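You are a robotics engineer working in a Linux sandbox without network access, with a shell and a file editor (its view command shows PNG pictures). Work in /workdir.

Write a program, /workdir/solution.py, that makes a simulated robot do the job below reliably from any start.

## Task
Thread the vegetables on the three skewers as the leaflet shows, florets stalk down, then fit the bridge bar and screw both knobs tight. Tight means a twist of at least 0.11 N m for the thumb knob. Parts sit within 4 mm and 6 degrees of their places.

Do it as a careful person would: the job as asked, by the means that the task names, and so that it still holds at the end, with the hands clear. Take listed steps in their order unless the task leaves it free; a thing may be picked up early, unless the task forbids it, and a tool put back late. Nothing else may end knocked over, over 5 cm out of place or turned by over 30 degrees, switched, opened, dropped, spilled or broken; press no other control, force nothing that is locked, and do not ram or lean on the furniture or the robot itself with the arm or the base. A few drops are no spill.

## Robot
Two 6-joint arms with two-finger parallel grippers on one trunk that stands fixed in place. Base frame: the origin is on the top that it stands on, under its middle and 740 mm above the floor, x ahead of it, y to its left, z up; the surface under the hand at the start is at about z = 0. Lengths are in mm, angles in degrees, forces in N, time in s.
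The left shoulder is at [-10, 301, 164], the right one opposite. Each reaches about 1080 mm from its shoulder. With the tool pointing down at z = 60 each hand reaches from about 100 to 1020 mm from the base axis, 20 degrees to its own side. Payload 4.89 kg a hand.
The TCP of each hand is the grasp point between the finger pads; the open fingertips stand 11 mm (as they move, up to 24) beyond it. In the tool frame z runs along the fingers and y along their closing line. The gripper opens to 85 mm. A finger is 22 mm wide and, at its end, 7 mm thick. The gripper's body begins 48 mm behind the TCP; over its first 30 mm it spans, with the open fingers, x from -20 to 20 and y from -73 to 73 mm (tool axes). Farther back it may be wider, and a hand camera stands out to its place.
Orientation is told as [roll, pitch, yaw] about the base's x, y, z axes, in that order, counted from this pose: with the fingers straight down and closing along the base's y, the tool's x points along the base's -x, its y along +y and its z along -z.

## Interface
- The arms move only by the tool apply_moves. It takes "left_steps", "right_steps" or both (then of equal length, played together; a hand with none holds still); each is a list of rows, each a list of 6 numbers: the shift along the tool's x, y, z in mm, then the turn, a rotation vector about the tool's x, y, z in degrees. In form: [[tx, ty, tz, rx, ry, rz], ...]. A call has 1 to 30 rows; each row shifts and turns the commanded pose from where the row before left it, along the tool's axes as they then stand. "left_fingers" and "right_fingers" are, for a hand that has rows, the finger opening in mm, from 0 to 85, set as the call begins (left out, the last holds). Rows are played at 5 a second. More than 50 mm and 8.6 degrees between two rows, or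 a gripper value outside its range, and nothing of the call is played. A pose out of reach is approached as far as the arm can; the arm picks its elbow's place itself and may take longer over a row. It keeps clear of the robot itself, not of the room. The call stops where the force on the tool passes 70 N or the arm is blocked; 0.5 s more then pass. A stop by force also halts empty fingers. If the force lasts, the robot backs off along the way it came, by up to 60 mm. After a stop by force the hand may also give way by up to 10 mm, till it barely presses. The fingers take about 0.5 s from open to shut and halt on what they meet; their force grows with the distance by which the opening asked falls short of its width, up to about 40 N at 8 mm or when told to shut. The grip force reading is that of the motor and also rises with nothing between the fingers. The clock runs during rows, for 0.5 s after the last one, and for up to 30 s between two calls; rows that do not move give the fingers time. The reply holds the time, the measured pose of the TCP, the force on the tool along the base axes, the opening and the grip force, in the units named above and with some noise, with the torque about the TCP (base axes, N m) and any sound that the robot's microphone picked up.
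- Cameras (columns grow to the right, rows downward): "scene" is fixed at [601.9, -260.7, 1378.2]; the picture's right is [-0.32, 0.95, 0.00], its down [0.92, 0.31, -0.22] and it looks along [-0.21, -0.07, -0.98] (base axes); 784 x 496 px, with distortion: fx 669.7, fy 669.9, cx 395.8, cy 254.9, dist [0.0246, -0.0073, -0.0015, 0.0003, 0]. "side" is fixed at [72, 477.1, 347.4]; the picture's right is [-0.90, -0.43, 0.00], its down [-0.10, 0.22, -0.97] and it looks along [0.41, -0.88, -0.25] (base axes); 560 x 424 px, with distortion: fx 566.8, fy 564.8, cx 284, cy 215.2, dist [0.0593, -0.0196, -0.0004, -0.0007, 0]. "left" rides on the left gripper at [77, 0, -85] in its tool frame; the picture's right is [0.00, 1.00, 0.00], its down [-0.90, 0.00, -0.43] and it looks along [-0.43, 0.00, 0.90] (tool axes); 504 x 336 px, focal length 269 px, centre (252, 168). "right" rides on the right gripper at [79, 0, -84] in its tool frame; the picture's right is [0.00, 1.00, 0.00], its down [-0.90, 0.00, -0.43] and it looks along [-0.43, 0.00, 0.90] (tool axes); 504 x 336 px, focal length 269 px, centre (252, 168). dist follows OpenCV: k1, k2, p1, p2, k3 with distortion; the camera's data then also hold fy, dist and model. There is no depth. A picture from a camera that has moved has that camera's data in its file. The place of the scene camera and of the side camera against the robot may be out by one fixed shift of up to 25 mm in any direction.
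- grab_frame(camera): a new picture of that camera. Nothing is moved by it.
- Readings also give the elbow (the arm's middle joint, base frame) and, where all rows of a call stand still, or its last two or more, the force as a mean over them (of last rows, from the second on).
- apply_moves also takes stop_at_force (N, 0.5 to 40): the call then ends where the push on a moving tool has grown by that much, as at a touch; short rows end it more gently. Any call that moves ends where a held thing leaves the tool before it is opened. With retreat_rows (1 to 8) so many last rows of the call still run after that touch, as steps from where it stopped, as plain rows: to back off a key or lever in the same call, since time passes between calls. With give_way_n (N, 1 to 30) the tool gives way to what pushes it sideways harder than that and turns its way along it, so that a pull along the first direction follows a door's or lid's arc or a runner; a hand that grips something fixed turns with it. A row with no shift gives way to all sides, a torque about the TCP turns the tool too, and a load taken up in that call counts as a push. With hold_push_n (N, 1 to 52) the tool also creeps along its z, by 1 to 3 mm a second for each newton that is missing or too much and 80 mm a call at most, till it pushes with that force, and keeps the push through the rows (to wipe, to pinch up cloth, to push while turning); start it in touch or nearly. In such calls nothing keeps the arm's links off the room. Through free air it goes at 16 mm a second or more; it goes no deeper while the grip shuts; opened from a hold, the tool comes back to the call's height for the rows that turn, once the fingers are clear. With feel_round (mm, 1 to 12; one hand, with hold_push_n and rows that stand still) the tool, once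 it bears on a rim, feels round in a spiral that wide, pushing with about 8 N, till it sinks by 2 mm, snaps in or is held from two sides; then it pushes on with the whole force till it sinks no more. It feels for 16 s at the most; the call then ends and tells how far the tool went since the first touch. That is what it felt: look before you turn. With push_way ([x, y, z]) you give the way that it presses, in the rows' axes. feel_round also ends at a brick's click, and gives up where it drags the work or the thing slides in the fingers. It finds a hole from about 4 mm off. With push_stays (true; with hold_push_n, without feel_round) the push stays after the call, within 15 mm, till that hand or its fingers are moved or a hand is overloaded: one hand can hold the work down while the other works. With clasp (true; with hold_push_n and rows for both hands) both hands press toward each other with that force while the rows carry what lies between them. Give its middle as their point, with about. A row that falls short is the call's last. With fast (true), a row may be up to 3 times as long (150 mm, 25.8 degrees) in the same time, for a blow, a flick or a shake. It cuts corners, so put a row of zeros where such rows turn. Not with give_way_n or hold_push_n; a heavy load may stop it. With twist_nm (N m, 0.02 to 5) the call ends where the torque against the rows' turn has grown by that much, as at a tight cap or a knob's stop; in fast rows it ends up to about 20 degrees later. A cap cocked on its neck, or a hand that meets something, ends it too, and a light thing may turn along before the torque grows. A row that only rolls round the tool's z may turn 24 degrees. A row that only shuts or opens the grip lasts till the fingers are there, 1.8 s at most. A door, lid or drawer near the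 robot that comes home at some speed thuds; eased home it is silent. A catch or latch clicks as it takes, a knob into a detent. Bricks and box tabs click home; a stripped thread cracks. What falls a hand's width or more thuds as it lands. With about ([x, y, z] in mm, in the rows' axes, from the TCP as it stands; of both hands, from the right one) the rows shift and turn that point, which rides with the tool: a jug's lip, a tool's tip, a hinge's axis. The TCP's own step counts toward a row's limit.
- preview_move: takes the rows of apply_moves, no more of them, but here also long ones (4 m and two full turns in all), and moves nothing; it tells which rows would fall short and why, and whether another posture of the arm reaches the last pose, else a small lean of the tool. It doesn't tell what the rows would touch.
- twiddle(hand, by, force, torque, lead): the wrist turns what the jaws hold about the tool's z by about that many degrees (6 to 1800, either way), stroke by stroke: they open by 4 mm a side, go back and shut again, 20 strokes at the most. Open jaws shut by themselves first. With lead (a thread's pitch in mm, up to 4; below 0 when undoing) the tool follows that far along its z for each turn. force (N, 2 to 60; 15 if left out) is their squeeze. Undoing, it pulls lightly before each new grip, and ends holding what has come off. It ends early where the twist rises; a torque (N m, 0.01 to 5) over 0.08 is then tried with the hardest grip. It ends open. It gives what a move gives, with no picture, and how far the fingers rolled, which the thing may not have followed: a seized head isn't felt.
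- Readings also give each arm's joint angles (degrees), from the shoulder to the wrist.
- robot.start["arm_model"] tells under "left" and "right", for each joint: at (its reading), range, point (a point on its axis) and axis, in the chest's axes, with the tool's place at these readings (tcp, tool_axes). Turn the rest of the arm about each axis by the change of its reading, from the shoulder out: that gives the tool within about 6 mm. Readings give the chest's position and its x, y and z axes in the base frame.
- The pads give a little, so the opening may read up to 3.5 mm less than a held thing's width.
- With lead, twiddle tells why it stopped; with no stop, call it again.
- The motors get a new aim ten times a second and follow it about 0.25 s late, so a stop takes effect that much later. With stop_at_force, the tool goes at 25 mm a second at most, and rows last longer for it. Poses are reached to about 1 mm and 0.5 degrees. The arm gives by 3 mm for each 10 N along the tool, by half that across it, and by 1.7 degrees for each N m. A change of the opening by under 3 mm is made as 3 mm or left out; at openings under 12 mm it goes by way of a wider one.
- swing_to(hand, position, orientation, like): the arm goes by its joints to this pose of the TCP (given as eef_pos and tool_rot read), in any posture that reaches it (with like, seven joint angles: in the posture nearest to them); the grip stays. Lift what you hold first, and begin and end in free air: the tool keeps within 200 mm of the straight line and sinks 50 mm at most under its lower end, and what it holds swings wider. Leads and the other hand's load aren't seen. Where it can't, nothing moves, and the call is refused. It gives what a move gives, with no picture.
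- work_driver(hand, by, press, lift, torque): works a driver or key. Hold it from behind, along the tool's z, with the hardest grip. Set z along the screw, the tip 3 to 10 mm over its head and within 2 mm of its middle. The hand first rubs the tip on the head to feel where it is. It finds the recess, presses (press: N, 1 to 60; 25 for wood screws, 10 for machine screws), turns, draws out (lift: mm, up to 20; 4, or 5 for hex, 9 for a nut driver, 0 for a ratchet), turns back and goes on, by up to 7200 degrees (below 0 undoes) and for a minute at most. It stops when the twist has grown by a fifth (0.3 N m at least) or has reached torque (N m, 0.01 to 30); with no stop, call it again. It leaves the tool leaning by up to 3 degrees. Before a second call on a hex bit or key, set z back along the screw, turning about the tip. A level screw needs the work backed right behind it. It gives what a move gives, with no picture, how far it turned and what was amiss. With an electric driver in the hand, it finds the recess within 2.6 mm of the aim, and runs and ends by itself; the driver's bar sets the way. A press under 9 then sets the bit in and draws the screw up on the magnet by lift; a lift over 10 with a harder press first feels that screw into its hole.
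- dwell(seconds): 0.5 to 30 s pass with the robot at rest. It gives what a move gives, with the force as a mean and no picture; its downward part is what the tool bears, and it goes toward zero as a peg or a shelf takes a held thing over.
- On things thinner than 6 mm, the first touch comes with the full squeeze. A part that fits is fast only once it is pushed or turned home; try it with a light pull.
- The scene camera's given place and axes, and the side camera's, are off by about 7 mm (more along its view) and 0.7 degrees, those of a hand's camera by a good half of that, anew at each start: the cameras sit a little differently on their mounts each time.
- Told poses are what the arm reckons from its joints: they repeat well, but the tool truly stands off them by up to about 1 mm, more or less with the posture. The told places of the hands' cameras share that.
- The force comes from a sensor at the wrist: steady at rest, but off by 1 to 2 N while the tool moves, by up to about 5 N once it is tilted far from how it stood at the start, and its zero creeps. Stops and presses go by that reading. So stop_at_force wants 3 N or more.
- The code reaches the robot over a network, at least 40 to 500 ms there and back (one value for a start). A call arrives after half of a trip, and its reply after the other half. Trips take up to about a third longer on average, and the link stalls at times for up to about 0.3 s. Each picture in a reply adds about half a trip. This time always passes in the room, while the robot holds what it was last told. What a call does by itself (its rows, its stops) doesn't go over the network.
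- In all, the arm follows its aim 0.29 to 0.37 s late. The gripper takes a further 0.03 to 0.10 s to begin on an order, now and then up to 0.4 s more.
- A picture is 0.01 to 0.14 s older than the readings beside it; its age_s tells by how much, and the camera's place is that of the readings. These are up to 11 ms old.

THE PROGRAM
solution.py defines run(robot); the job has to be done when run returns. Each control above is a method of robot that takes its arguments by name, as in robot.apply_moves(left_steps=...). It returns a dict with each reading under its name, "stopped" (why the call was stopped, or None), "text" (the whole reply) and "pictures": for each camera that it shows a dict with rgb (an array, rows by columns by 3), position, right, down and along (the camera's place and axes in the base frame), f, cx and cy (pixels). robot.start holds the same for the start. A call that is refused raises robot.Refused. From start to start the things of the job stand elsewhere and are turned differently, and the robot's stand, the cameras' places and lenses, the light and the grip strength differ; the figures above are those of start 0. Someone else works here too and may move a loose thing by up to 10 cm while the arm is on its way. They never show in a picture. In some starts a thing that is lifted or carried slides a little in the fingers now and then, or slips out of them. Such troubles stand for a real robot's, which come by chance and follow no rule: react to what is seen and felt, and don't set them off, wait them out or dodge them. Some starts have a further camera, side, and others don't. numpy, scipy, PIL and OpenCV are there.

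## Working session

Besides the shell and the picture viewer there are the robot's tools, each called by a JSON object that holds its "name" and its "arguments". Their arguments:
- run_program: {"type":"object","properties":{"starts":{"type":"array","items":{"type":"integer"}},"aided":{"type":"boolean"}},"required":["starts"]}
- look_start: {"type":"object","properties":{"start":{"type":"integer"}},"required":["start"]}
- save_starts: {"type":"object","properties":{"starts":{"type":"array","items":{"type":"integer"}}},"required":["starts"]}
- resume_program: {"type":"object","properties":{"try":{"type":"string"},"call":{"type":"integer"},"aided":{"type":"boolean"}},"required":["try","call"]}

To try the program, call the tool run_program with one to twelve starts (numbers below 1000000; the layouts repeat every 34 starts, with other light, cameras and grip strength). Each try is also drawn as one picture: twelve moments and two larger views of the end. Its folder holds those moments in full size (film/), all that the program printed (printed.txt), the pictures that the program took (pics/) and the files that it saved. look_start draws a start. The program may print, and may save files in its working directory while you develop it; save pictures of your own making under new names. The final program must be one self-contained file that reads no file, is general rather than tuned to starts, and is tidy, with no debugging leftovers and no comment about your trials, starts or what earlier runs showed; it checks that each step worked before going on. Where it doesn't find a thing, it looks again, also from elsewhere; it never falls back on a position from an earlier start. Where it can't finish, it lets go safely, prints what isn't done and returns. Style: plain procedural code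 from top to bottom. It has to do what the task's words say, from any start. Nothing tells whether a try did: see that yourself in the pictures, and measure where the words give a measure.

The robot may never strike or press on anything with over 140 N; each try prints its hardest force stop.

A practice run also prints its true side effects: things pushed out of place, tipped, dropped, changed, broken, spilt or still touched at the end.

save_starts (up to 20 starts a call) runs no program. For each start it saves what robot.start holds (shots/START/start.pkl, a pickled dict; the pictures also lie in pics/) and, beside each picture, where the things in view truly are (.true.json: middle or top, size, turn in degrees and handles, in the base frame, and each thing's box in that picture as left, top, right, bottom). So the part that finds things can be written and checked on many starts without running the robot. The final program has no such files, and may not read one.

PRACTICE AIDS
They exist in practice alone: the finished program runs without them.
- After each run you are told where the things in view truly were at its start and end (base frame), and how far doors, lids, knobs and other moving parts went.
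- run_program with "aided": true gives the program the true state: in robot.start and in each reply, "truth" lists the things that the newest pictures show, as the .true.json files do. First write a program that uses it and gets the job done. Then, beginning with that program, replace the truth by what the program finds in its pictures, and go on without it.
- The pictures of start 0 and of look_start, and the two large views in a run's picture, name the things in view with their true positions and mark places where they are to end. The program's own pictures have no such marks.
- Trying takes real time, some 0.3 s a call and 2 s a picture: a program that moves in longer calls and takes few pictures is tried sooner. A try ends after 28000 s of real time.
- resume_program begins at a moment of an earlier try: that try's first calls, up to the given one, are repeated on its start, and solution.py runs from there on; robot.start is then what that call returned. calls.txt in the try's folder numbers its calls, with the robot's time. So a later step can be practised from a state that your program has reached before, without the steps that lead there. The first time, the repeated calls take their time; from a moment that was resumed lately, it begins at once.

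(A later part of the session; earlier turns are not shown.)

```bash
cd /workdir && cat src/a_head* src/b_arm*
```

```text
"""Thread the vegetables on the three skewers, fit the bridge bar and screw both knobs tight.

Lengths are in mm, angles in degrees. A pose is a 4 x 4 matrix in the base frame. A part's own
frame lies in its middle, with z along its hole.
"""
import itertools

import cv2
import numpy as np
from scipy import ndimage, optimize
from scipy.sparse import csgraph
from scipy.spatial.transform import Rotation

UP = np.array([0.0, 0.0, 1.0])
TOOL_DOWN = np.diag([-1.0, 1.0, -1.0])
TURNED_OVER = np.diag([1.0, -1.0, -1.0, 1.0])

# The leaflet's steps 2 to 5, each from the reader's left to the right.
LAYERS = [("corn", "courgette", "pepper"),
          ("pepper", "floret", "courgette"),
          ("courgette", "corn", "floret"),
          ("floret", "pepper", "corn")]

SKEWERS = ("left", "middle", "right")

HEIGHT = {"corn": 22.0, "courgette": 20.0, "pepper": 12.0, "floret": 32.0, "knob": 17.0, "bar": 10.0}
WIDTH = {"corn": 43.0, "courgette": 40.0, "pepper": 36.0, "floret": 41.0, "knob": 27.0, "bar": 22.0}
BAR_LENGTH = 164.0
SKEWER_PITCH = 66.0
SKEWER_TOP = 124.0
COLLAR_TOP = 16.0
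BOARD_TOP = 8.0
TRAY_FLOOR = 4.0


# ---------------------------------------------------------------- poses

def unit(v):
    return v / np.maximum(np.linalg.norm(v, axis=-1, keepdims=True), 1e-9)


def make_pose(place, axes=np.eye(3)):
    place, axes = np.asarray(place, float), np.asarray(axes, float)
    pose = np.zeros(np.broadcast_shapes(place.shape[:-1], axes.shape[:-2]) + (4, 4))
    pose[..., :3, :3], pose[..., :3, 3], pose[..., 3, 3] = axes, place, 1.0
    return pose


def turn(vector):
    return Rotation.from_rotvec(vector, degrees=True).as_matrix()


def turn_between(axes, other):
    return Rotation.from_matrix(axes.T @ other).as_rotvec(degrees=True)


def shifted(pose, by):
    return make_pose(pose[..., :3, 3] + by, pose[..., :3, :3])


def carry(pose, points):
    return points @ np.swapaxes(pose[..., :3, :3], -1, -2) + pose[..., None, :3, 3]


def tool_axes(roll, pitch, yaw):
    return Rotation.from_euler("xyz", [roll, pitch, yaw], degrees=True).as_matrix() @ TOOL_DOWN


def distance(pose, other):
    """How far apart two poses are, seen from above."""
    return np.linalg.norm(pose[:2, 3] - other[:2, 3])


def alike(pose, other):
    """Whether two poses are turned nearly the same way."""
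    return np.trace(pose[:3, :3].T @ other[:3, :3]) > 2.95


def heading(pose):
    return np.degrees(np.arctan2(pose[1, 0], pose[0, 0]))


def tilt(pose):
    return np.degrees(np.arccos(np.clip(pose[..., 2, 2], -1, 1)))


# ---------------------------------------------------------------- the arms and what they must keep clear of

SIDE = {"left": -1, "right": 1}
OTHER = {"left": "right", "right": "left"}
UPPER_ARM, FOREARM, WRIST_OFFSET, WRIST_LINK, TOOL_LENGTH = 425.0, 392.0, 134.0, 100.0, 242.0
JOINT_LOW = np.array([-165.0, -90.0, 16.0, -60.0, 22.0, -171.0])
JOINT_HIGH = np.array([165.0, 108.0, 161.0, 265.0, 158.0, 171.0])
JOINT_SWEEP = np.array([10.0, 10.0, 8.0, 5.0, 4.0, 1.5])
PARKED = {"left": np.array([-15.0, -15.0, 95.0, 80.0, 90.0, 0.0]),
          "right": np.array([75.0, 0.0, 40.0, 40.0, 90.0, 0.0])}
PALM = -48.0
HAND_MARGINS = (0.0, 8.0, 29.0, 4.0, 4.0, 4.0)
ARM_FOOT = (100.0, 70.0)
MAST = [((0, 0, 0), (0, 0, 90), 50), ((65, 0, 112), (-115, 0, 112), 40), ((5, 0, 115), (-250, 0, 1050), 30)]


def fingertip(opening):
    """How far the fingertips stand beyond the TCP."""
    return np.sqrt(57.5 ** 2 - (opening / 2 - 5.5) ** 2) - 33.0


def arm_links(cell, hand, joints):
    """The tool's poses, and the links as (end, end, radius), for rows of joint angles."""
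    q, side = np.radians(np.atleast_2d(joints)), SIDE[hand]
    swing = side * q[:, 0]
    ahead = np.stack([np.cos(swing), np.sin(swing), 0 * swing], 1)
    across = side * np.cross(UP, ahead)
    pitch = q[:, 1] + q[:, 2] - q[:, 3]
    upper, fore, link = [np.sin(a)[:, None] * ahead + np.cos(a)[:, None] * UP
                         for a in (q[:, 1], q[:, 1] + q[:, 2], pitch + np.pi / 2)]
    shoulder = cell["shoulder"][hand] + 0 * ahead
    elbow = shoulder + UPPER_ARM * upper
    wrist1 = elbow + FOREARM * fore
    wrist2 = wrist1 + WRIST_OFFSET * across
    wrist3 = wrist2 + WRIST_LINK * link
    bend = np.stack([pitch, -side * (q[:, 4] - np.pi / 2), -side * q[:, 5]], 1)
    axes = (Rotation.from_rotvec(swing[:, None] * UP) * Rotation.from_euler("YXZ", bend)).as_matrix() @ TOOL_DOWN
    along = axes[:, :, 2]
    links = [(shoulder - 130 * UP, shoulder + 30 * UP, 64), (shoulder, shoulder + 168 * across, 64),
             (shoulder + 138 * across, elbow + 138 * across, 54), (elbow + 168 * across, elbow + 10 * across, 64),
             (elbow + 7 * across, wrist1 + 7 * across, 43), (wrist1 - 28 * across, wrist2, 43),
             (wrist2 - 33 * link, wrist3, 43), (wrist3 - 33 * along, wrist3 + 125 * along, 42)]
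    return make_pose(wrist3 + TOOL_LENGTH * along, axes), links


def solve_joints(cell, hand, poses):
    """Joint angles for these tool poses, and which of the poses are in reach."""
    poses, side = np.reshape(poses, (-1, 4, 4)), SIDE[hand]
    wrist = poses[:, :3, 3] - TOOL_LENGTH * poses[:, :3, 2] - cell["shoulder"][hand]
    out = np.sqrt(np.maximum(wrist[:, 0] ** 2 + wrist[:, 1] ** 2 - WRIST_OFFSET ** 2, 0))
    swing = np.arctan2(wrist[:, 1], wrist[:, 0]) - side * np.arctan2(WRIST_OFFSET, out)
    m = Rotation.from_rotvec(-swing[:, None] * UP).as_matrix() @ poses[:, :3, :3] @ TOOL_DOWN
    pitch = np.arctan2(m[:, 0, 2], m[:, 2, 2])
    r, z = out - WRIST_LINK * np.cos(pitch), wrist[:, 2] + WRIST_LINK * np.sin(pitch)
    elbow = np.arccos(np.clip((r * r + z * z - UPPER_ARM ** 2 - FOREARM ** 2) / (2 * UPPER_ARM * FOREARM), -1, 1))
    lift = np.arctan2(r, z) - np.arctan2(FOREARM * np.sin(elbow), UPPER_ARM + FOREARM * np.cos(elbow))
    q = np.degrees(np.stack([side * swing, lift, elbow, lift + elbow - pitch,
                             np.pi / 2 + side * np.arcsin(np.clip(m[:, 1, 2], -1, 1)),
                             -side * np.arctan2(m[:, 1, 0], m[:, 1, 1])], 1))
    return q, (out > 70) & np.all((q >= JOINT_LOW) & (q <= JOINT_HIGH), axis=1)


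def hand_balls(opening):
    """Balls (x, y, z, radius) in the tool frame that cover the gripper; the fingers' come first."""
    y, tip = opening / 2, fingertip(opening)
    balls = [(x, s * (y + 6), tip - back, 6.5) for s in (-1, 1) for x in (-5, 5) for back in (6.5, 17, 28)]
    for s in (-1, 1):
        balls += [(0, s * (y + 9), tip - 44, 15), (0, s * (y + 22), tip - 52, 14), (0, s * 55, -82, 17),
                  (0, s * (y + 77) / 2, (tip - 134) / 2, 15), (0, s * (y + 20) / 2, (tip - 128) / 2, 21),
                  (0, s * 20, -76, 27), (-42, s * 9, -92, 18), (-42, s * 9, -112, 18)]
    return np.array(balls + [(81, 0, -99, 23), (52, 0, -114, 14)], float)


def load_balls(kind, grip):
    """Balls in the tool frame that cover a held part."""
    if kind == "bar":
        middles, radius = [(x, 0, 0) for x in np.linspace(-72, 72, 9)], 13.0
    else:
        radius = min(HEIGHT[kind], 20.0) / 2 + 1
        ring = WIDTH[kind] / 2 - radius + 2
        middles = [(ring * np.cos(a), ring * np.sin(a), z) for a in np.arange(8) * np.pi / 4
                   for z in {radius - 1 - HEIGHT[kind] / 2, HEIGHT[kind] / 2 - radius + 1}]
    return np.c_[carry(grip, np.array(middles, float)), np.full(len(middles), radius)]


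def rod_distance(points, end, other_end):
    along = np.asarray(other_end, float) - end
    offset = points - end
    share = np.clip(np.sum(offset * along, -1) / np.maximum(np.sum(along * along, -1), 1e-9), 0, 1)
    return np.linalg.norm(offset - share[..., None] * along, axis=-1)


def skewer_foot(stand, index):
    return carry(stand, np.array([[(index - 1) * SKEWER_PITCH, 0.0, 0.0]]))[0]


def stack_top(cell, index):
    return COLLAR_TOP + sum(HEIGHT[kind] for kind in cell["stacks"][index])


def room_distance(cell, points):
    """Distance from the walls, from the standing leaflets and from the mast."""
    x, y, z = np.moveaxis(points, -1, 0)
    gap = np.minimum(cell["far_wall"] - x, y - cell["side_wall"])
    for front, low, high in cell["leaflets"]:
        beside = np.maximum(low - y, y - high)
        before = np.maximum((front - x) * 0.89 + z * 0.45, np.maximum(z - 270, front - x))
        under = np.minimum(np.minimum(-before - 10, z - 6), beside + 45)
        gap = np.minimum(gap, np.hypot(np.maximum(np.maximum(before, under), 0), np.maximum(beside, 0)))
    for end, other_end, radius in MAST:
        gap = np.minimum(gap, rod_distance(points, np.array(end), other_end) - radius)
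    return gap


def stand_distance(cell, points, spare=None):
    """Distance from the stand and from what is threaded on it, but for the skewer that is worked on."""
    if cell["stand"] is None:
        return np.full(points.shape[:-1], np.inf)
    x, y, z = np.moveaxis((points - cell["stand"][:3, 3]) @ cell["stand"][:3, :3], -1, 0)
    outside = np.maximum(abs(x) - 101, abs(y) - 46)
    gap = np.hypot(outside, np.maximum(z - 10, 0)) - 4
    gap = np.where(outside < 0, np.minimum(gap, z - TRAY_FLOOR), gap)
    for index, stack in enumerate(cell["stacks"]):
        if index != spare:
            off = np.hypot(x - (index - 1) * SKEWER_PITCH, y)
            skewer = (14.0, SKEWER_TOP + 8) if cell["bar_on"] else (3.5, SKEWER_TOP)
            for radius, height in (skewer, (23.0 if stack else 12.0, stack_top(cell, index))):
                gap = np.minimum(gap, np.hypot(np.maximum(off - radius, 0), np.maximum(z - height, 0)))
    return gap


def clearance(cell, hand, joints, opening, load=None, spare=None, floor=0.0):
    """For each row of joint angles, the least room that is left beyond the usual margins."""
    pose, links = arm_links(cell, hand, joints)
    balls = hand_balls(opening) if load is None else np.vstack([hand_balls(opening), load])
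    points, radii = [carry(pose, balls[:, :3])], [balls[:, 3]]
    for (end, other_end, radius), count in zip(links[:0:-1], (6, 5, 6, 10, 5, 10, 4)):
        points.append(end[:, None] + np.linspace(0, 1, count)[:, None] * (other_end - end)[:, None])
        radii.append(np.full(count, radius + 5.0))
    points, radii = np.concatenate(points, 1), np.concatenate(radii)
    gap = np.minimum(room_distance(cell, points) - 6, stand_distance(cell, points, spare) - 2)
    gap = np.minimum(gap, points[..., 2] - floor)
    other_pose, other_links = arm_links(cell, OTHER[hand], joints_of(cell, OTHER[hand]))
    hand_rod = (other_pose[:, :3, 3] - 30 * other_pose[:, :3, 2], other_pose[:, :3, 3] - 90 * other_pose[:, :3, 2], 95)
    is_hand = np.arange(len(radii)) < len(balls)
    others = itertools.zip_longest(other_links + [hand_rod], HAND_MARGINS, fillvalue=4.0)
    for (end, other_end, radius), margin in others:
        gap = np.minimum(gap, rod_distance(points, end[0], other_end[0]) - radius - 7 - margin * is_hand)
    own = [(slice(len(balls)), link, margin) for link, margin in zip(links, HAND_MARGINS)]
    own += [(slice(len(balls), len(balls) + 11), link, 4.0) for link in links[:3]]
    for some, (end, other_end, radius), margin in own + [(slice(len(balls) + 11, len(balls) + 27), links[0], 16.0)]:
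        off = rod_distance(points[:, some], end[:, None], other_end[:, None])
        gap[:, some] = np.minimum(gap[:, some], off - radius - margin)
    for shoulder in cell["shoulder"].values():
        off = np.linalg.norm(points[..., :2] - shoulder[:2], axis=-1)
        gap = np.minimum(gap, np.hypot(np.maximum(off - ARM_FOOT[0], 0), np.maximum(points[..., 2] - ARM_FOOT[1], 0)))
    return np.min(gap - radii, axis=1)


def joint_line(start, end, step=12.0):
    count = max(1, int(np.ceil(np.linalg.norm((end - start) * JOINT_SWEEP) / step)))
    return start + np.linspace(0, 1, count + 1)[:, None] * (end - start)


def shortest_free_chain(nodes, is_free):
    """The shortest chain of these postures from the first to the second whose every link is free, or None."""
    cost, checked = np.linalg.norm((nodes[:, None] - nodes) * JOINT_SWEEP, axis=2) + 60, set()
    for _ in range(500):
        before = csgraph.dijkstra(cost, indices=1, return_predecessors=True)[1]
        if before[0] < 0:
            break
        chain = [0]
        while chain[-1] != 1:
            chain.append(before[chain[-1]])
        for a, b in zip(chain, chain[1:]):
            if (a, b) not in checked and not is_free(nodes[a], nodes[b]):
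                cost[a, b] = cost[b, a] = 0
                break
            checked.add((a, b))
        else:
            return list(nodes[chain])
    return None


def find_path(cell, hand, goal, opening, load=None):
    """Postures that lead from where the arm is to the goal through free air, or None. Near its ends the path
    may be as cramped as they are; elsewhere it keeps a wide margin if it can, else a narrow one."""
    ends = np.array([joints_of(cell, hand), goal])

    def room(joints):
        return clearance(cell, hand, joints, opening, load, floor=50.0)

    def is_free(a, b):
        line = joint_line(a, b)
        wrist = arm_links(cell, hand, line)[1][7][0] - cell["shoulder"][hand]
        away = np.linalg.norm((line[:, None] - ends) * JOINT_SWEEP, axis=2)
        wanted = np.minimum(margin, np.min(end_room - 1.5 + 0.04 * away, axis=1))
        return np.hypot(wrist[:, 0], wrist[:, 1]).min() > 1.1 * WRIST_OFFSET and np.all(room(line) >= wanted)

    end_room, margin = room(ends), 14.0
    if is_free(*ends):
        return list(ends)
    ways_out = itertools.product((0, -60), (0, -25, 25), (40, 90, 160, 250))
    raised, reached = solve_joints(cell, hand, [shifted(arm_links(cell, hand, ends)[0], way) for way in ways_out])
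    nodes = np.vstack([ends, raised[reached & (room(raised) > 5)]])
    dice = np.random.default_rng(0)
    for spread, margin in ((0.3, 14.0), (0.8, 14.0), (0.5, 6.0), (1.5, 6.0)):
        extra = ends[0] + dice.random((300, 6)) * (goal - ends[0])
        extra += spread * dice.normal(size=(300, 6)) * [25, 25, 25, 25, 15, 30]
        extra[:, 3] = extra[:, 1] + extra[:, 2] - spread * dice.normal(size=300) * 20
        extra = extra[np.all((extra > JOINT_LOW) & (extra < JOINT_HIGH), axis=1)]
        nodes = np.vstack([nodes, extra[room(extra) > 17][:40]])
        chain = shortest_free_chain(nodes, is_free)
        if chain:
            return chain
    return None


def straight_line(start, end, step=45.0):
    spin = turn_between(start[:3, :3], end[:3, :3])
    shift = end[:3, 3] - start[:3, 3]
    count = max(1, int(np.ceil(max(np.linalg.norm(shift) / step, np.linalg.norm(spin) / 8.5))))
    share = np.arange(1, count + 1)[:, None] / count
    return make_pose(start[:3, 3] + share * shift, start[:3, :3] @ turn(share * spin))


# ---------------------------------------------------------------- moving

STILL = [0.0] * 6


def joints_of(cell, hand):
    return np.delete(cell["reading"][hand + "_joint angles"], 2).astype(float)


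def as_if_parked(cell, hand):
    return dict(cell, reading=dict(cell["reading"], **{hand + "_joint angles": np.insert(PARKED[hand], 2, 0)}))


def feasible(cell, hand, poses, opening, load=None, spare=None, floor=0.0):
    """The room that is left at each of these tool poses; far below 0 where one is out of reach."""
    joints, reached = solve_joints(cell, hand, poses)
    room = np.full(len(joints), -999.0)
    if reached.any():
        room[reached] = clearance(cell, hand, joints[reached], opening, load, spare, floor)
    return room.reshape(np.shape(poses)[:-2])


def way_to(cell, hand, poses):
    """About how far the arm has to sweep to each of these tool poses."""
    return np.linalg.norm((solve_joints(cell, hand, poses)[0] - joints_of(cell, hand)) * JOINT_SWEEP, axis=1)


def pose_of(cell, hand):
    return make_pose(cell["reading"][hand + "_eef_pos"], tool_axes(*cell["reading"][hand + "_tool_rot"]))


def opening_of(cell, hand):
    return cell["reading"][hand + "_gripper_width"]


def rows_along(start, poses):
    steps = np.linalg.inv(np.concatenate([[start], poses[:-1]])) @ poses
    return np.c_[steps[:, :3, 3], Rotation.from_matrix(steps[:, :3, :3]).as_rotvec(degrees=True)].tolist()


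def play(cell, hand, rows, fingers=None, **options):
    """Plays the rows. Returns why they were stopped, or None."""
    if fingers is not None:
        options[hand + "_fingers"] = float(np.clip(fingers, 0, 85))
    for first in range(0, len(rows), 30):
        try:
            cell["reading"] = cell["robot"].apply_moves(**{hand + "_steps": rows[first:first + 30]}, **options)
        except cell["robot"].Refused as refusal:
            return str(refusal)
        if cell["reading"]["stopped"]:
            break
    return cell["reading"]["stopped"]


def set_fingers(cell, hand, opening):
    play(cell, hand, [STILL] * 3, opening)


def move_straight(cell, hand, pose, step=45.0, **options):
    start = pose_of(cell, hand)
    return play(cell, hand, rows_along(start, straight_line(start, pose, step)) + [STILL] * 2, **options)


def lift(cell, hand, by, step=20.0):
    return move_straight(cell, hand, shifted(pose_of(cell, hand), by), step)


def path_poses(cell, hand, path):
    """The tool's poses along a chain of postures, each at most a row's length from the last."""
    fine = arm_links(cell, hand, np.vstack([joint_line(a, b, 1.5) for a, b in zip(path, path[1:])]))[0]
    steps = np.array(rows_along(fine[0], fine))
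    length = np.cumsum(np.maximum(np.linalg.norm(steps[:, :3], axis=1) / 44,
                                  np.linalg.norm(steps[:, 3:], axis=1) / 7.4))
    marks = np.linspace(0, length[-1], max(1, int(np.ceil(length[-1]))) + 1)[1:]
    poses = [pose_of(cell, hand)]
    for pose in fine[np.minimum(np.searchsorted(length, marks), len(fine) - 1)]:
        poses += list(straight_line(poses[-1], pose, 49.0))
    return np.array(poses[1:])


def robot_agrees(cell, hand, poses):
    """Asks the robot whether it can go through these poses without meeting itself."""
    keep = np.unique(np.linspace(0, len(poses) - 1, min(len(poses), 30)).round().astype(int))
    try:
        reply = cell["robot"].preview_move(**{hand + "_steps": rows_along(pose_of(cell, hand), poses[keep])})
    except cell["robot"].Refused:
        return True
    return "fall short" not in reply["text"]


def fingers_can_move(cell, hand, opening):
    """Whether the fingers have room to go to this opening where the hand is."""
    room = [clearance(cell, hand, joints_of(cell, hand), each)[0]
            for each in np.linspace(opening_of(cell, hand), opening, 5)]
    return min(room) > min(6.0, room[0] - 1)


def travel(cell, hand, goal, fingers=None, load=None, onward=None):
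    """Takes the tool through free air to a pose. Returns whether it got there."""
    if fingers is not None:
        if not fingers_can_move(cell, hand, fingers):
            travel(cell, hand, shifted(pose_of(cell, hand), 60 * UP))
        if fingers < opening_of(cell, hand) - 10:
            set_fingers(cell, hand, fingers)
    joints, reached = solve_joints(cell, hand, goal)
    path = find_path(cell, hand, joints[0], max(opening_of(cell, hand), fingers or 0), load) if reached[0] else None
    if path is None:
        return False
    poses = path_poses(cell, hand, path)
    if not robot_agrees(cell, hand, poses if onward is None else np.concatenate([poses, onward])):
        return False
    stopped = play(cell, hand, rows_along(pose_of(cell, hand), poses) + [STILL] * 2, fingers)
    return not stopped and np.linalg.norm(pose_of(cell, hand)[:3, 3] - goal[:3, 3]) < 8


def park(cell, hand):
    if np.abs(joints_of(cell, hand) - PARKED[hand]).max() < 4:
        return True
    return travel(cell, hand, arm_links(cell, hand, PARKED[hand])[0][0])
```

```bash
cd /workdir && cat src/h_grasp*
```

```text
# ---------------------------------------------------------------- taking a part

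SQUEEZE = {"corn": 3.0, "courgette": 4.2, "pepper": 4.3, "floret": 4.0, "knob": 8.5, "bar": 8.0}
FIRM_GRIP = 9.5
GRIP_DEPTH = {"corn": 8.5, "courgette": 7.5, "pepper": 3.5, "floret": 10.0, "knob": 5.5, "bar": 2.5}
LOOK_ALIKE = ("corn", "courgette", "floret")
MOST_LEAN = 55.0
LEANS = [0, 10, -10, 20, -20, 30, -30, 42, -42, MOST_LEAN, -MOST_LEAN]
LIFT = 70.0
HOVER = 25.0


def plain_grip(kind, askew=0.0):
    """A part's pose in the tool frame when it is taken as usual."""
    return make_pose([0, 0, fingertip(WIDTH[kind]) - GRIP_DEPTH[kind]], turn([0, -askew, 0]) @ TOOL_DOWN)


def width_along(kind, pose, line):
    return np.ptp(corners_of(kind, pose) @ line)


def closing_lines(kind, pose):
    """The lines, square to the part's hole and nearly level, along which the fingers can close, with their costs."""
    angles = np.array([90, 270]) if kind == "bar" else np.arange(0, 360, 15)
    costs = 1.5 * (angles % 90 != 0) + 1.5 * (angles % 45 != 0) if kind == "pepper" else 0.0 * angles
    if kind not in ("pepper", "bar"):
        angles = angles + np.degrees(np.arctan2(-pose[2, 0], pose[2, 1]))
    lines = turn(angles[:, None] * UP)[:, :, 0] @ pose[:3, :3].T
    return [(line, cost + 8 * abs(line[2])) for line, cost in zip(lines, costs) if abs(line[2]) < 0.45]


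def finger_points(opening, width):
    return np.array([(x, side * (opening / 2 + out), fingertip(width) - back)
                     for side in (-1, 1) for x in (-11.5, 0, 11.5)
                     for out, back in ((0, 0), (8.5, 0), (14, 12), (22, 34))])


def open_to_view(views, points):
    """For each point, whether some view shows bare table, board or tray behind it, with the point above that."""
    z = points[..., 2]
    return ((seen_as(views, points, "wood") & (z > 1.5)) | (seen_as(views, points, "white") & (z > BOARD_TOP + 1.5))
            | (seen_as(views, points, "tray") & (z > TRAY_FLOOR + 1.5)) | (z > 46))


def grasp_choices(kind, pose):
    """Tool poses that would take the part, with their way of approach, its width and lean in the hand, and costs."""
    choices = []
    for line, line_cost in closing_lines(kind, pose):
        up, width = unit(UP - line[2] * line), width_along(kind, pose, line)
        along_hole = np.degrees(np.arctan2(np.cross(up, pose[:3, 2]) @ line, up @ pose[:3, 2]))
        for lean in LEANS + [along_hole] * int(2 < abs(along_hole) < 60):
            z = -turn(lean * line) @ up
            axes = np.c_[np.cross(line, z), line, z]
            askew = (lean - along_hole + 180) % 360 - 180
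            slides = (0, 22, -22) if kind == "bar" else (0,)
            by_corners = kind == "pepper" and width > WIDTH[kind] + 1
            for slide, short in itertools.product(slides, (0, 1.5, 3, 5, 7.5, 10)):
                aside = -np.sign(axes[2, 0]) * min(abs(lean) / 8, 5.5)
                place = pose[:3, 3] + (slide * pose[:3, 0] if kind == "bar" else 2.0 * (kind == "floret") * pose[:3, 2])
                depth = GRIP_DEPTH[kind] - short
                if depth > (1.5 if by_corners else -2.5 * min(abs(lean) / 20, 1)):
                    tool = make_pose(place - axes @ [aside, 0, fingertip(width) - depth], axes)
                    cost = line_cost + 0.04 * abs(lean) + 0.08 * abs(askew) + 0.5 * short + 0.1 * abs(slide)
                    choices.append((tool, up, round(width), askew, cost))
    return [np.array(column) for column in zip(*choices)]


def over_clutter(cell, poses, balls, below):
    """For each tool pose, whether one of these balls comes lower than that over anything but bare table or board."""
    points = carry(poses, balls[:, :3])
    bare = ndimage.minimum_filter(cell["chart"]["wood"] + cell["chart"]["white"], 7) > 0.6
    for part in cell["parts"]:
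        bare &= np.linalg.norm(MAP[..., :2] - part["pose"][:2, 3], axis=-1) > 30
    return np.any((points[..., 2] - balls[:, 3] < below) & ~bare[map_cells(points)], axis=-1)


def distinct(plans, count):
    """The first plans whose tool poses differ plainly from each other."""
    kept = []
    for plan in plans:
        if len(kept) < count and not any(alike(plan[1], other[1]) for other in kept):
            kept.append(plan)
    return kept


def plan_grasps(cell, hand, kind, pose, index, views=()):
    """The best ways to take the part, as (cost, tool pose, way of approach, opening)."""
    choices = grasp_choices(kind, pose)
    if not choices:
        return []
    tools, ups, widths, askews, costs = choices
    steps = np.round(askews / 5) * 5
    for step in set(steps):
        costs[steps == step] += 0 if plan_threading(cell, hand, kind, plain_grip(kind, step), index) else 8
    plans = []
    for width, extra in itertools.product(set(widths), (15.0, 9.0)):
        opening, points = width + extra, carry(tools, finger_points(width + extra, width))
        total = costs + (15 - extra) / 4 + 4 * over_clutter(cell, tools, hand_balls(opening)[12:], 30)
        if views:
            total += 2.5 * np.sum(~open_to_view(views, points), axis=1)
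        good = np.flatnonzero((widths == width) & (points[..., 2].min(1) > 1.5) & (total < 60))
        for height in (0.0, LIFT, LIFT / 2):
            if len(good):
                room = feasible(cell, hand, shifted(tools[good], height * ups[good]), opening, floor=-15.0)
                total[good] += 0.1 * np.maximum(8 - room, 0) + 0.5 * np.maximum(-room, 0)
                good = good[room > -5]
        plans += [(total[k], tools[k], ups[k], opening) for k in good]
    if not plans:
        return []
    way = way_to(cell, hand, [plan[1] for plan in plans])
    return distinct([plans[k] for k in np.argsort([plan[0] for plan in plans] + way / 400)], 16)


def drag_shifts(cell, part):
    """Shifts that would bring a part over bare ground to where the fingers get round it, with their costs.
    The bar goes crosswise, which also lays it flat."""
    kind, pose, place = part["kind"], part["pose"], part["pose"][:3, 3]
    ways = (90, 270) if kind == "bar" else range(0, 360, 30)
    shifts = np.array([turn((heading(pose) + way) * UP)[:, 0] * far for way in ways for far in (45, 80)])
    balls = load_balls(kind, pose)
    bare = cell["chart"]["white" if corners_of(kind, pose)[:, 2].min() > 5 and tilt(pose) < 5 else "wood"] > 0.6
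    bare |= np.linalg.norm(MAP[..., None, :2] - balls[:, :2], axis=-1).min(-1) < balls[0, 3] + 14
    outline = np.reshape(balls[:, None, :3] + rings((balls[0, 3], 0)), (-1, 3))
    swept = outline + np.linspace(0, 1, 8)[:, None, None, None] * shifts[:, None]
    blocked = np.mean(~bare[map_cells(swept)], axis=(0, 2))
    grips = np.array([tool_axes(0, lean, way) for way in range(0, 360, 30) for lean in (0, 20, -20, 40, -40)])
    tools = make_pose((place + shifts)[:, None] - 18 * grips[:, :, 2], grips)
    holds_there = sum(np.sum(feasible(as_if_parked(cell, OTHER[hand]), hand, tools, 55.0, floor=-15.0) > 0, axis=1)
                      for hand in SIDE)
    costs = 40 * blocked + np.linalg.norm(shifts, axis=1) / 100 - np.log(holds_there + 0.1)
    return [(4 * (costs[k] - costs.min()), shifts[k]) for k in np.argsort(costs)[:2 if kind == "bar" else 4]]


def top_of(part):
    return corners_of(part["kind"], part["pose"])[:, 2].max()


def plan_drag(cell, hand, part):
    """Ways to draw a part away, as (cost, tool pose on its top, shift), best first. The fingertips rest on the
    middle of the top or, where they can't get that far, nearer its leading edge."""
    axes = np.array([tool_axes(roll, pitch, way) for way in range(0, 360, 15) for roll in range(-50, 51, 25)
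                     for pitch in (0, 20, -20, 40, -40, 55, -55, 65, -65)])
    tips = np.array([(x, y, fingertip(0.0)) for x in (-11, 0, 11) for y in (-7, 0, 7)]) @ axes.transpose(0, 2, 1)
    low = tips[..., 2:] < tips[..., 2:].min(1, keepdims=True) + 1
    top, plans = np.r_[part["pose"][:2, 3], top_of(part)], []
    leads = np.array([0, 0.14, 0.28]) * WIDTH[part["kind"]]
    for (shift_cost, shift), lead in itertools.product(drag_shifts(cell, part), leads):
        tools, room = make_pose(top + lead * unit(shift) - np.sum(tips * low, 1) / low.sum(1), axes), np.inf
        for by in (-4 * UP, HOVER * UP, shift / 2, shift, shift + HOVER * UP):
            room = np.minimum(room, feasible(cell, hand, shifted(tools, by), 0.0))
            tools, room = tools[room > -4], room[room > -4]
        costs = (shift_cost + lead ** 2 / 8 + 8 * (1 + tools[:, 2, 2])
                 + np.maximum(12 - room, 0) + 2 * np.maximum(2 - room, 0))
        plans += [(cost, tool, shift) for cost, tool in zip(costs, tools)]
    return distinct(sorted(plans, key=lambda plan: plan[0]), 12)


def hand_cost(cell, hand):
    """The hand at work is preferred, unless it has had to set the part down again and again."""
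    return 3 * (hand != cell["hand"]) + cell["set down by"].count(hand)


def choose_hand(cell, part, index):
    """The hand that can best take the part, or else drag it."""
    costs = {}
    for hand in SIDE:
        alone = as_if_parked(cell, OTHER[hand])
        plans = plan_grasps(alone, hand, part["kind"], part["pose"], index)
        costs[hand] = (plans[0][0] if plans
                       else 40 + min((plan[0] for plan in plan_drag(alone, hand, part)), default=100))
        costs[hand] += hand_cost(cell, hand) + 5 * part["hands failed"].count(hand)
    return min(costs, key=costs.get)


def way_up(cell, hand, pose, views):
    """A knob's pose with its hole the true way round. Its outline doesn't tell that, so looks at one of its faces."""
    for _ in range(3):
        if all(abs(facing(pose, view)) < 0.45 for view in views):
            view = look_at(cell, hand, pose[:3, 3], 185, views, slant=45)
            views = views + [view] if view else views
    view = max(views, key=lambda view: abs(facing(pose, view)))
    return pose @ TURNED_OVER if shows_hole(pose, view) == (facing(pose, view) > 0) else pose


def examine(cell, hand, part):
    """Looks at the part closely from two sides and measures its pose. Returns the views, or None if it isn't there
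    or another kind's shape fits it better."""
    kind, views, fits = part["kind"], [], {}
    for _ in range(2):
        view = look_at(cell, hand, part["pose"][:3, 3], 220 if kind == "bar" else 185, views)
        views += [view] if view else []
    if not views:
        return None
    chart = top_view(cell, views)
    for other in LOOK_ALIKE if kind in LOOK_ALIKE else [kind]:
        near = [pose for pose, _ in candidates(chart, other) if distance(pose, part["pose"]) < 25]
        fits[other] = measure_part(other, near[0], views) if near else (None, 0)
    pose, score = fits[kind]
    if score < max(0.65 if kind in ("knob", "bar") else 0.55, *(fit[1] for fit in fits.values())):
        return None
    part["pose"] = way_up(cell, hand, pose, views) if kind == "knob" else pose
    return views


def drag(cell, hand, part):
    """Draws a part out of a corner with the shut fingertips resting lightly on it."""
    for _, tool, shift in plan_drag(cell, hand, part):
        if travel(cell, hand, shifted(tool, HOVER * UP), 0.0, onward=np.array([tool, shifted(tool, shift)])):
            if move_straight(cell, hand, shifted(tool, (4 - top_of(part)) * UP), 3, stop_at_force=3):
                touching = pose_of(cell, hand)
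                rows = [STILL] * 6 + rows_along(touching, straight_line(touching, shifted(touching, shift), 4))
                play(cell, hand, rows, hold_push_n=5, push_way=list(-touching[2, :3]))
                part["pose"] = shifted(part["pose"], shift)
            lift(cell, hand, (tool[2, 3] + HOVER + 10 - pose_of(cell, hand)[2, 3]) * UP)
            return


def holds(cell):
    """Whether the part that was taken is still between the fingers."""
    hold = cell["hold"]
    return (hold is not None and cell["reading"][hold["hand"] + "_grip_force"] > 2.5
            and opening_of(cell, hold["hand"]) > hold["width"] - 8)


def wants_new_grip(cell):
    """Whether the part hangs on the very fingertips, where a skewer could push it off, and a new grip may mend that."""
    hold = cell["hold"]
    return hold["kind"] != "bar" and hold["grip"][2, 3] > fingertip(hold["width"]) - 1 and len(cell["set down by"]) < 3


def close_on(cell, hand, kind, width):
    """Closes the fingers just enough to hold the part unbruised. Returns whether it is as wide as it looked."""
    opening = width - SQUEEZE[kind]
    while opening > min(width, WIDTH[kind]) - SQUEEZE[kind] - 7:
        play(cell, hand, [STILL] * 5, opening)
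        force = cell["reading"][hand + "_grip_force"]
        if force > FIRM_GRIP:
            return abs(opening_of(cell, hand) - width) < 5
        if force > 2.5:
            set_fingers(cell, hand, opening_of(cell, hand) + 3)
        opening -= 1.5 if force > 2.5 else 3.0
    return False


def held_edges(kind, grip, view):
    """Where the upper and lower edges of a part that was just taken show in the hand's camera."""
    edges = []
    for points, outward, material, role in contours(kind, view["tool"] @ grip, view):
        pixels = project(view, points)
        offset, plain = nearest_edges(view, pixels, outward, material, role, 4)
        keep = (plain > 0.5) & (abs(outward[:, 1]) > 0.6)
        if keep.any():
            edges.append(((pixels + offset[:, None] * outward)[keep], outward[keep], material, role))
    return edges


def slide_seen(cell, view):
    """By how many pixels the held part has slid or swung in the fingers since it was taken."""
    found = [nearest_edges(view, *edge, 12) for edge in cell["hold"]["edges"]]
    offset, plain = np.hstack(found + [np.zeros((2, 0))])
    return np.percentile(np.where(plain > 0.3, abs(offset), 12), 40) if len(offset) >= 8 else 0.0


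def take(cell, hand, part, index, views):
    """Picks the part up. Returns whether the fingers closed on it."""
    kind, plans = part["kind"], plan_grasps(cell, hand, part["kind"], part["pose"], index, views)
    if plans and part["hands failed"].count(hand) == (1 if plans[0][0] > 5 else 2):
        plans = []
    for _, tool, up, opening in plans:
        if travel(cell, hand, shifted(tool, LIFT * up), opening, onward=tool[None]):
            break
    else:
        drag(cell, hand, part)
        return False
    view = close_up(cell, hand)
    if fit_shape(kind, part["pose"], [view], [1, 1, 1, 1, 1, 1], (4, 3))[1]["all"] < 0.35:
        return False
    before, part["pose"] = part["pose"], settle(kind, part["pose"], views + [view])
    tool, width = shifted(tool, part["pose"][:3, 3] - before[:3, 3]), width_along(kind, part["pose"], tool[:3, 1])
    stopped = (move_straight(cell, hand, shifted(tool, 6 * up), 6, stop_at_force=6)
               or move_straight(cell, hand, tool, 3, stop_at_force=6))
    arrived = not stopped or np.linalg.norm(pose_of(cell, hand)[:3, 3] - tool[:3, 3]) < 2.5
    if arrived and close_on(cell, hand, kind, width):
        grip = np.linalg.inv(pose_of(cell, hand)) @ part["pose"]
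        upright = turn(np.degrees(np.cross(grip[:3, 2], unit(grip[:3, 2] * [1, 0, 1]))))
        grip = make_pose(grip[:3, 3] * [1, 0, 1], upright @ grip[:3, :3])
        cell["hold"] = {"hand": hand, "kind": kind, "width": width, "grip": grip, "slid": False,
                        "edges": held_edges(kind, grip, close_up(cell, hand))}
        cell["parts"] = [other for other in cell["parts"] if other is not part]
    else:
        set_fingers(cell, hand, opening)
    lift(cell, hand, LIFT * up)
    return cell["hold"] is not None


def resting_places(cell, kind, index):
    """Bare spots near the stand, best first: where a hand that can thread the part can take it up again."""
    bare = cell["chart"]["wood"] > 0.8
    for part in cell["parts"]:
        bare &= np.linalg.norm(MAP[..., :2] - part["pose"][:2, 3], axis=-1) > (85 if part["kind"] == "bar" else 25)
    bare &= (stand_distance(cell, MAP + 20 * UP) > 25) & (room_distance(cell, MAP) > 50) & (MAP[..., 0] > 180)
    room = np.minimum(ndimage.distance_transform_edt(bare) * MAP_STEP, 95 if kind == "bar" else 50)
    score = room - 0.08 * np.linalg.norm(MAP - cell["stand"][:3, 3], axis=-1) + 100 * (room > 30)
    places = np.reshape([MAP[spot] for spot in peaks(score, 60, 40)[:25]], (-1, 3))
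    alone = {hand: as_if_parked(cell, OTHER[hand]) for hand in SIDE}
    taker = min(SIDE, key=lambda hand: hand_cost(cell, hand)
                + 8 * (not plan_threading(alone[hand], hand, kind, plain_grip(kind), index)))
    uprights = make_pose(places[:, None] + 15 * UP, turn(np.arange(0, 360, 30)[:, None] * UP) @ TOOL_DOWN)
    cramped = np.sum(feasible(alone[taker], taker, uprights, WIDTH[kind] + 12, floor=-15.0) > 5, axis=1) < 5
    return places[np.argsort(cramped, kind="stable")]


def put_down(cell, index):
    """Sets the held part down on the table, as nearly upright as the hand can lean, and lets it go."""
    hand, kind, grip, width = [cell["hold"][name] for name in ("hand", "kind", "grip", "width")]
    askew = np.degrees(np.arctan2(-grip[0, 2], -grip[2, 2]))
    axes = turn(np.arange(0, 360, 20)[:, None] * UP) @ TOOL_DOWN @ turn([0, -np.clip(askew, -MOST_LEAN, MOST_LEAN), 0])
    load, opening = load_balls(kind, grip), width + 12
    cell["set down by"].append(hand)
    for place in resting_places(cell, kind, index):
        tools = make_pose(place - axes @ grip[:3, 3], axes)
        lowest = np.minimum(corners_of(kind, tools @ grip)[..., 2].min(1),
                            carry(tools, finger_points(opening, width))[..., 2].min(1) - 1)
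        tools = shifted(tools, -lowest[:, None] * UP)
        left = np.minimum(feasible(cell, hand, tools, opening, floor=-15.0),
                          feasible(cell, hand, shifted(tools, LIFT * UP), opening, load))
        left -= 50 * over_clutter(cell, tools, np.vstack([hand_balls(opening), load]), 30)
        for tool in [tools[k] for k in np.argsort(way_to(cell, hand, tools)) if left[k] > 3][:2]:
            if holds(cell) and travel(cell, hand, shifted(tool, LIFT * UP), load=load, onward=tool[None]):
                for force in (4, 6):
                    if holds(cell) and pose_of(cell, hand)[2, 3] > tool[2, 3] + 5:
                        move_straight(cell, hand, shifted(tool, -1.5 * UP), 5, stop_at_force=force)
                set_fingers(cell, hand, opening)
                lift(cell, hand, LIFT * UP)
                return
```

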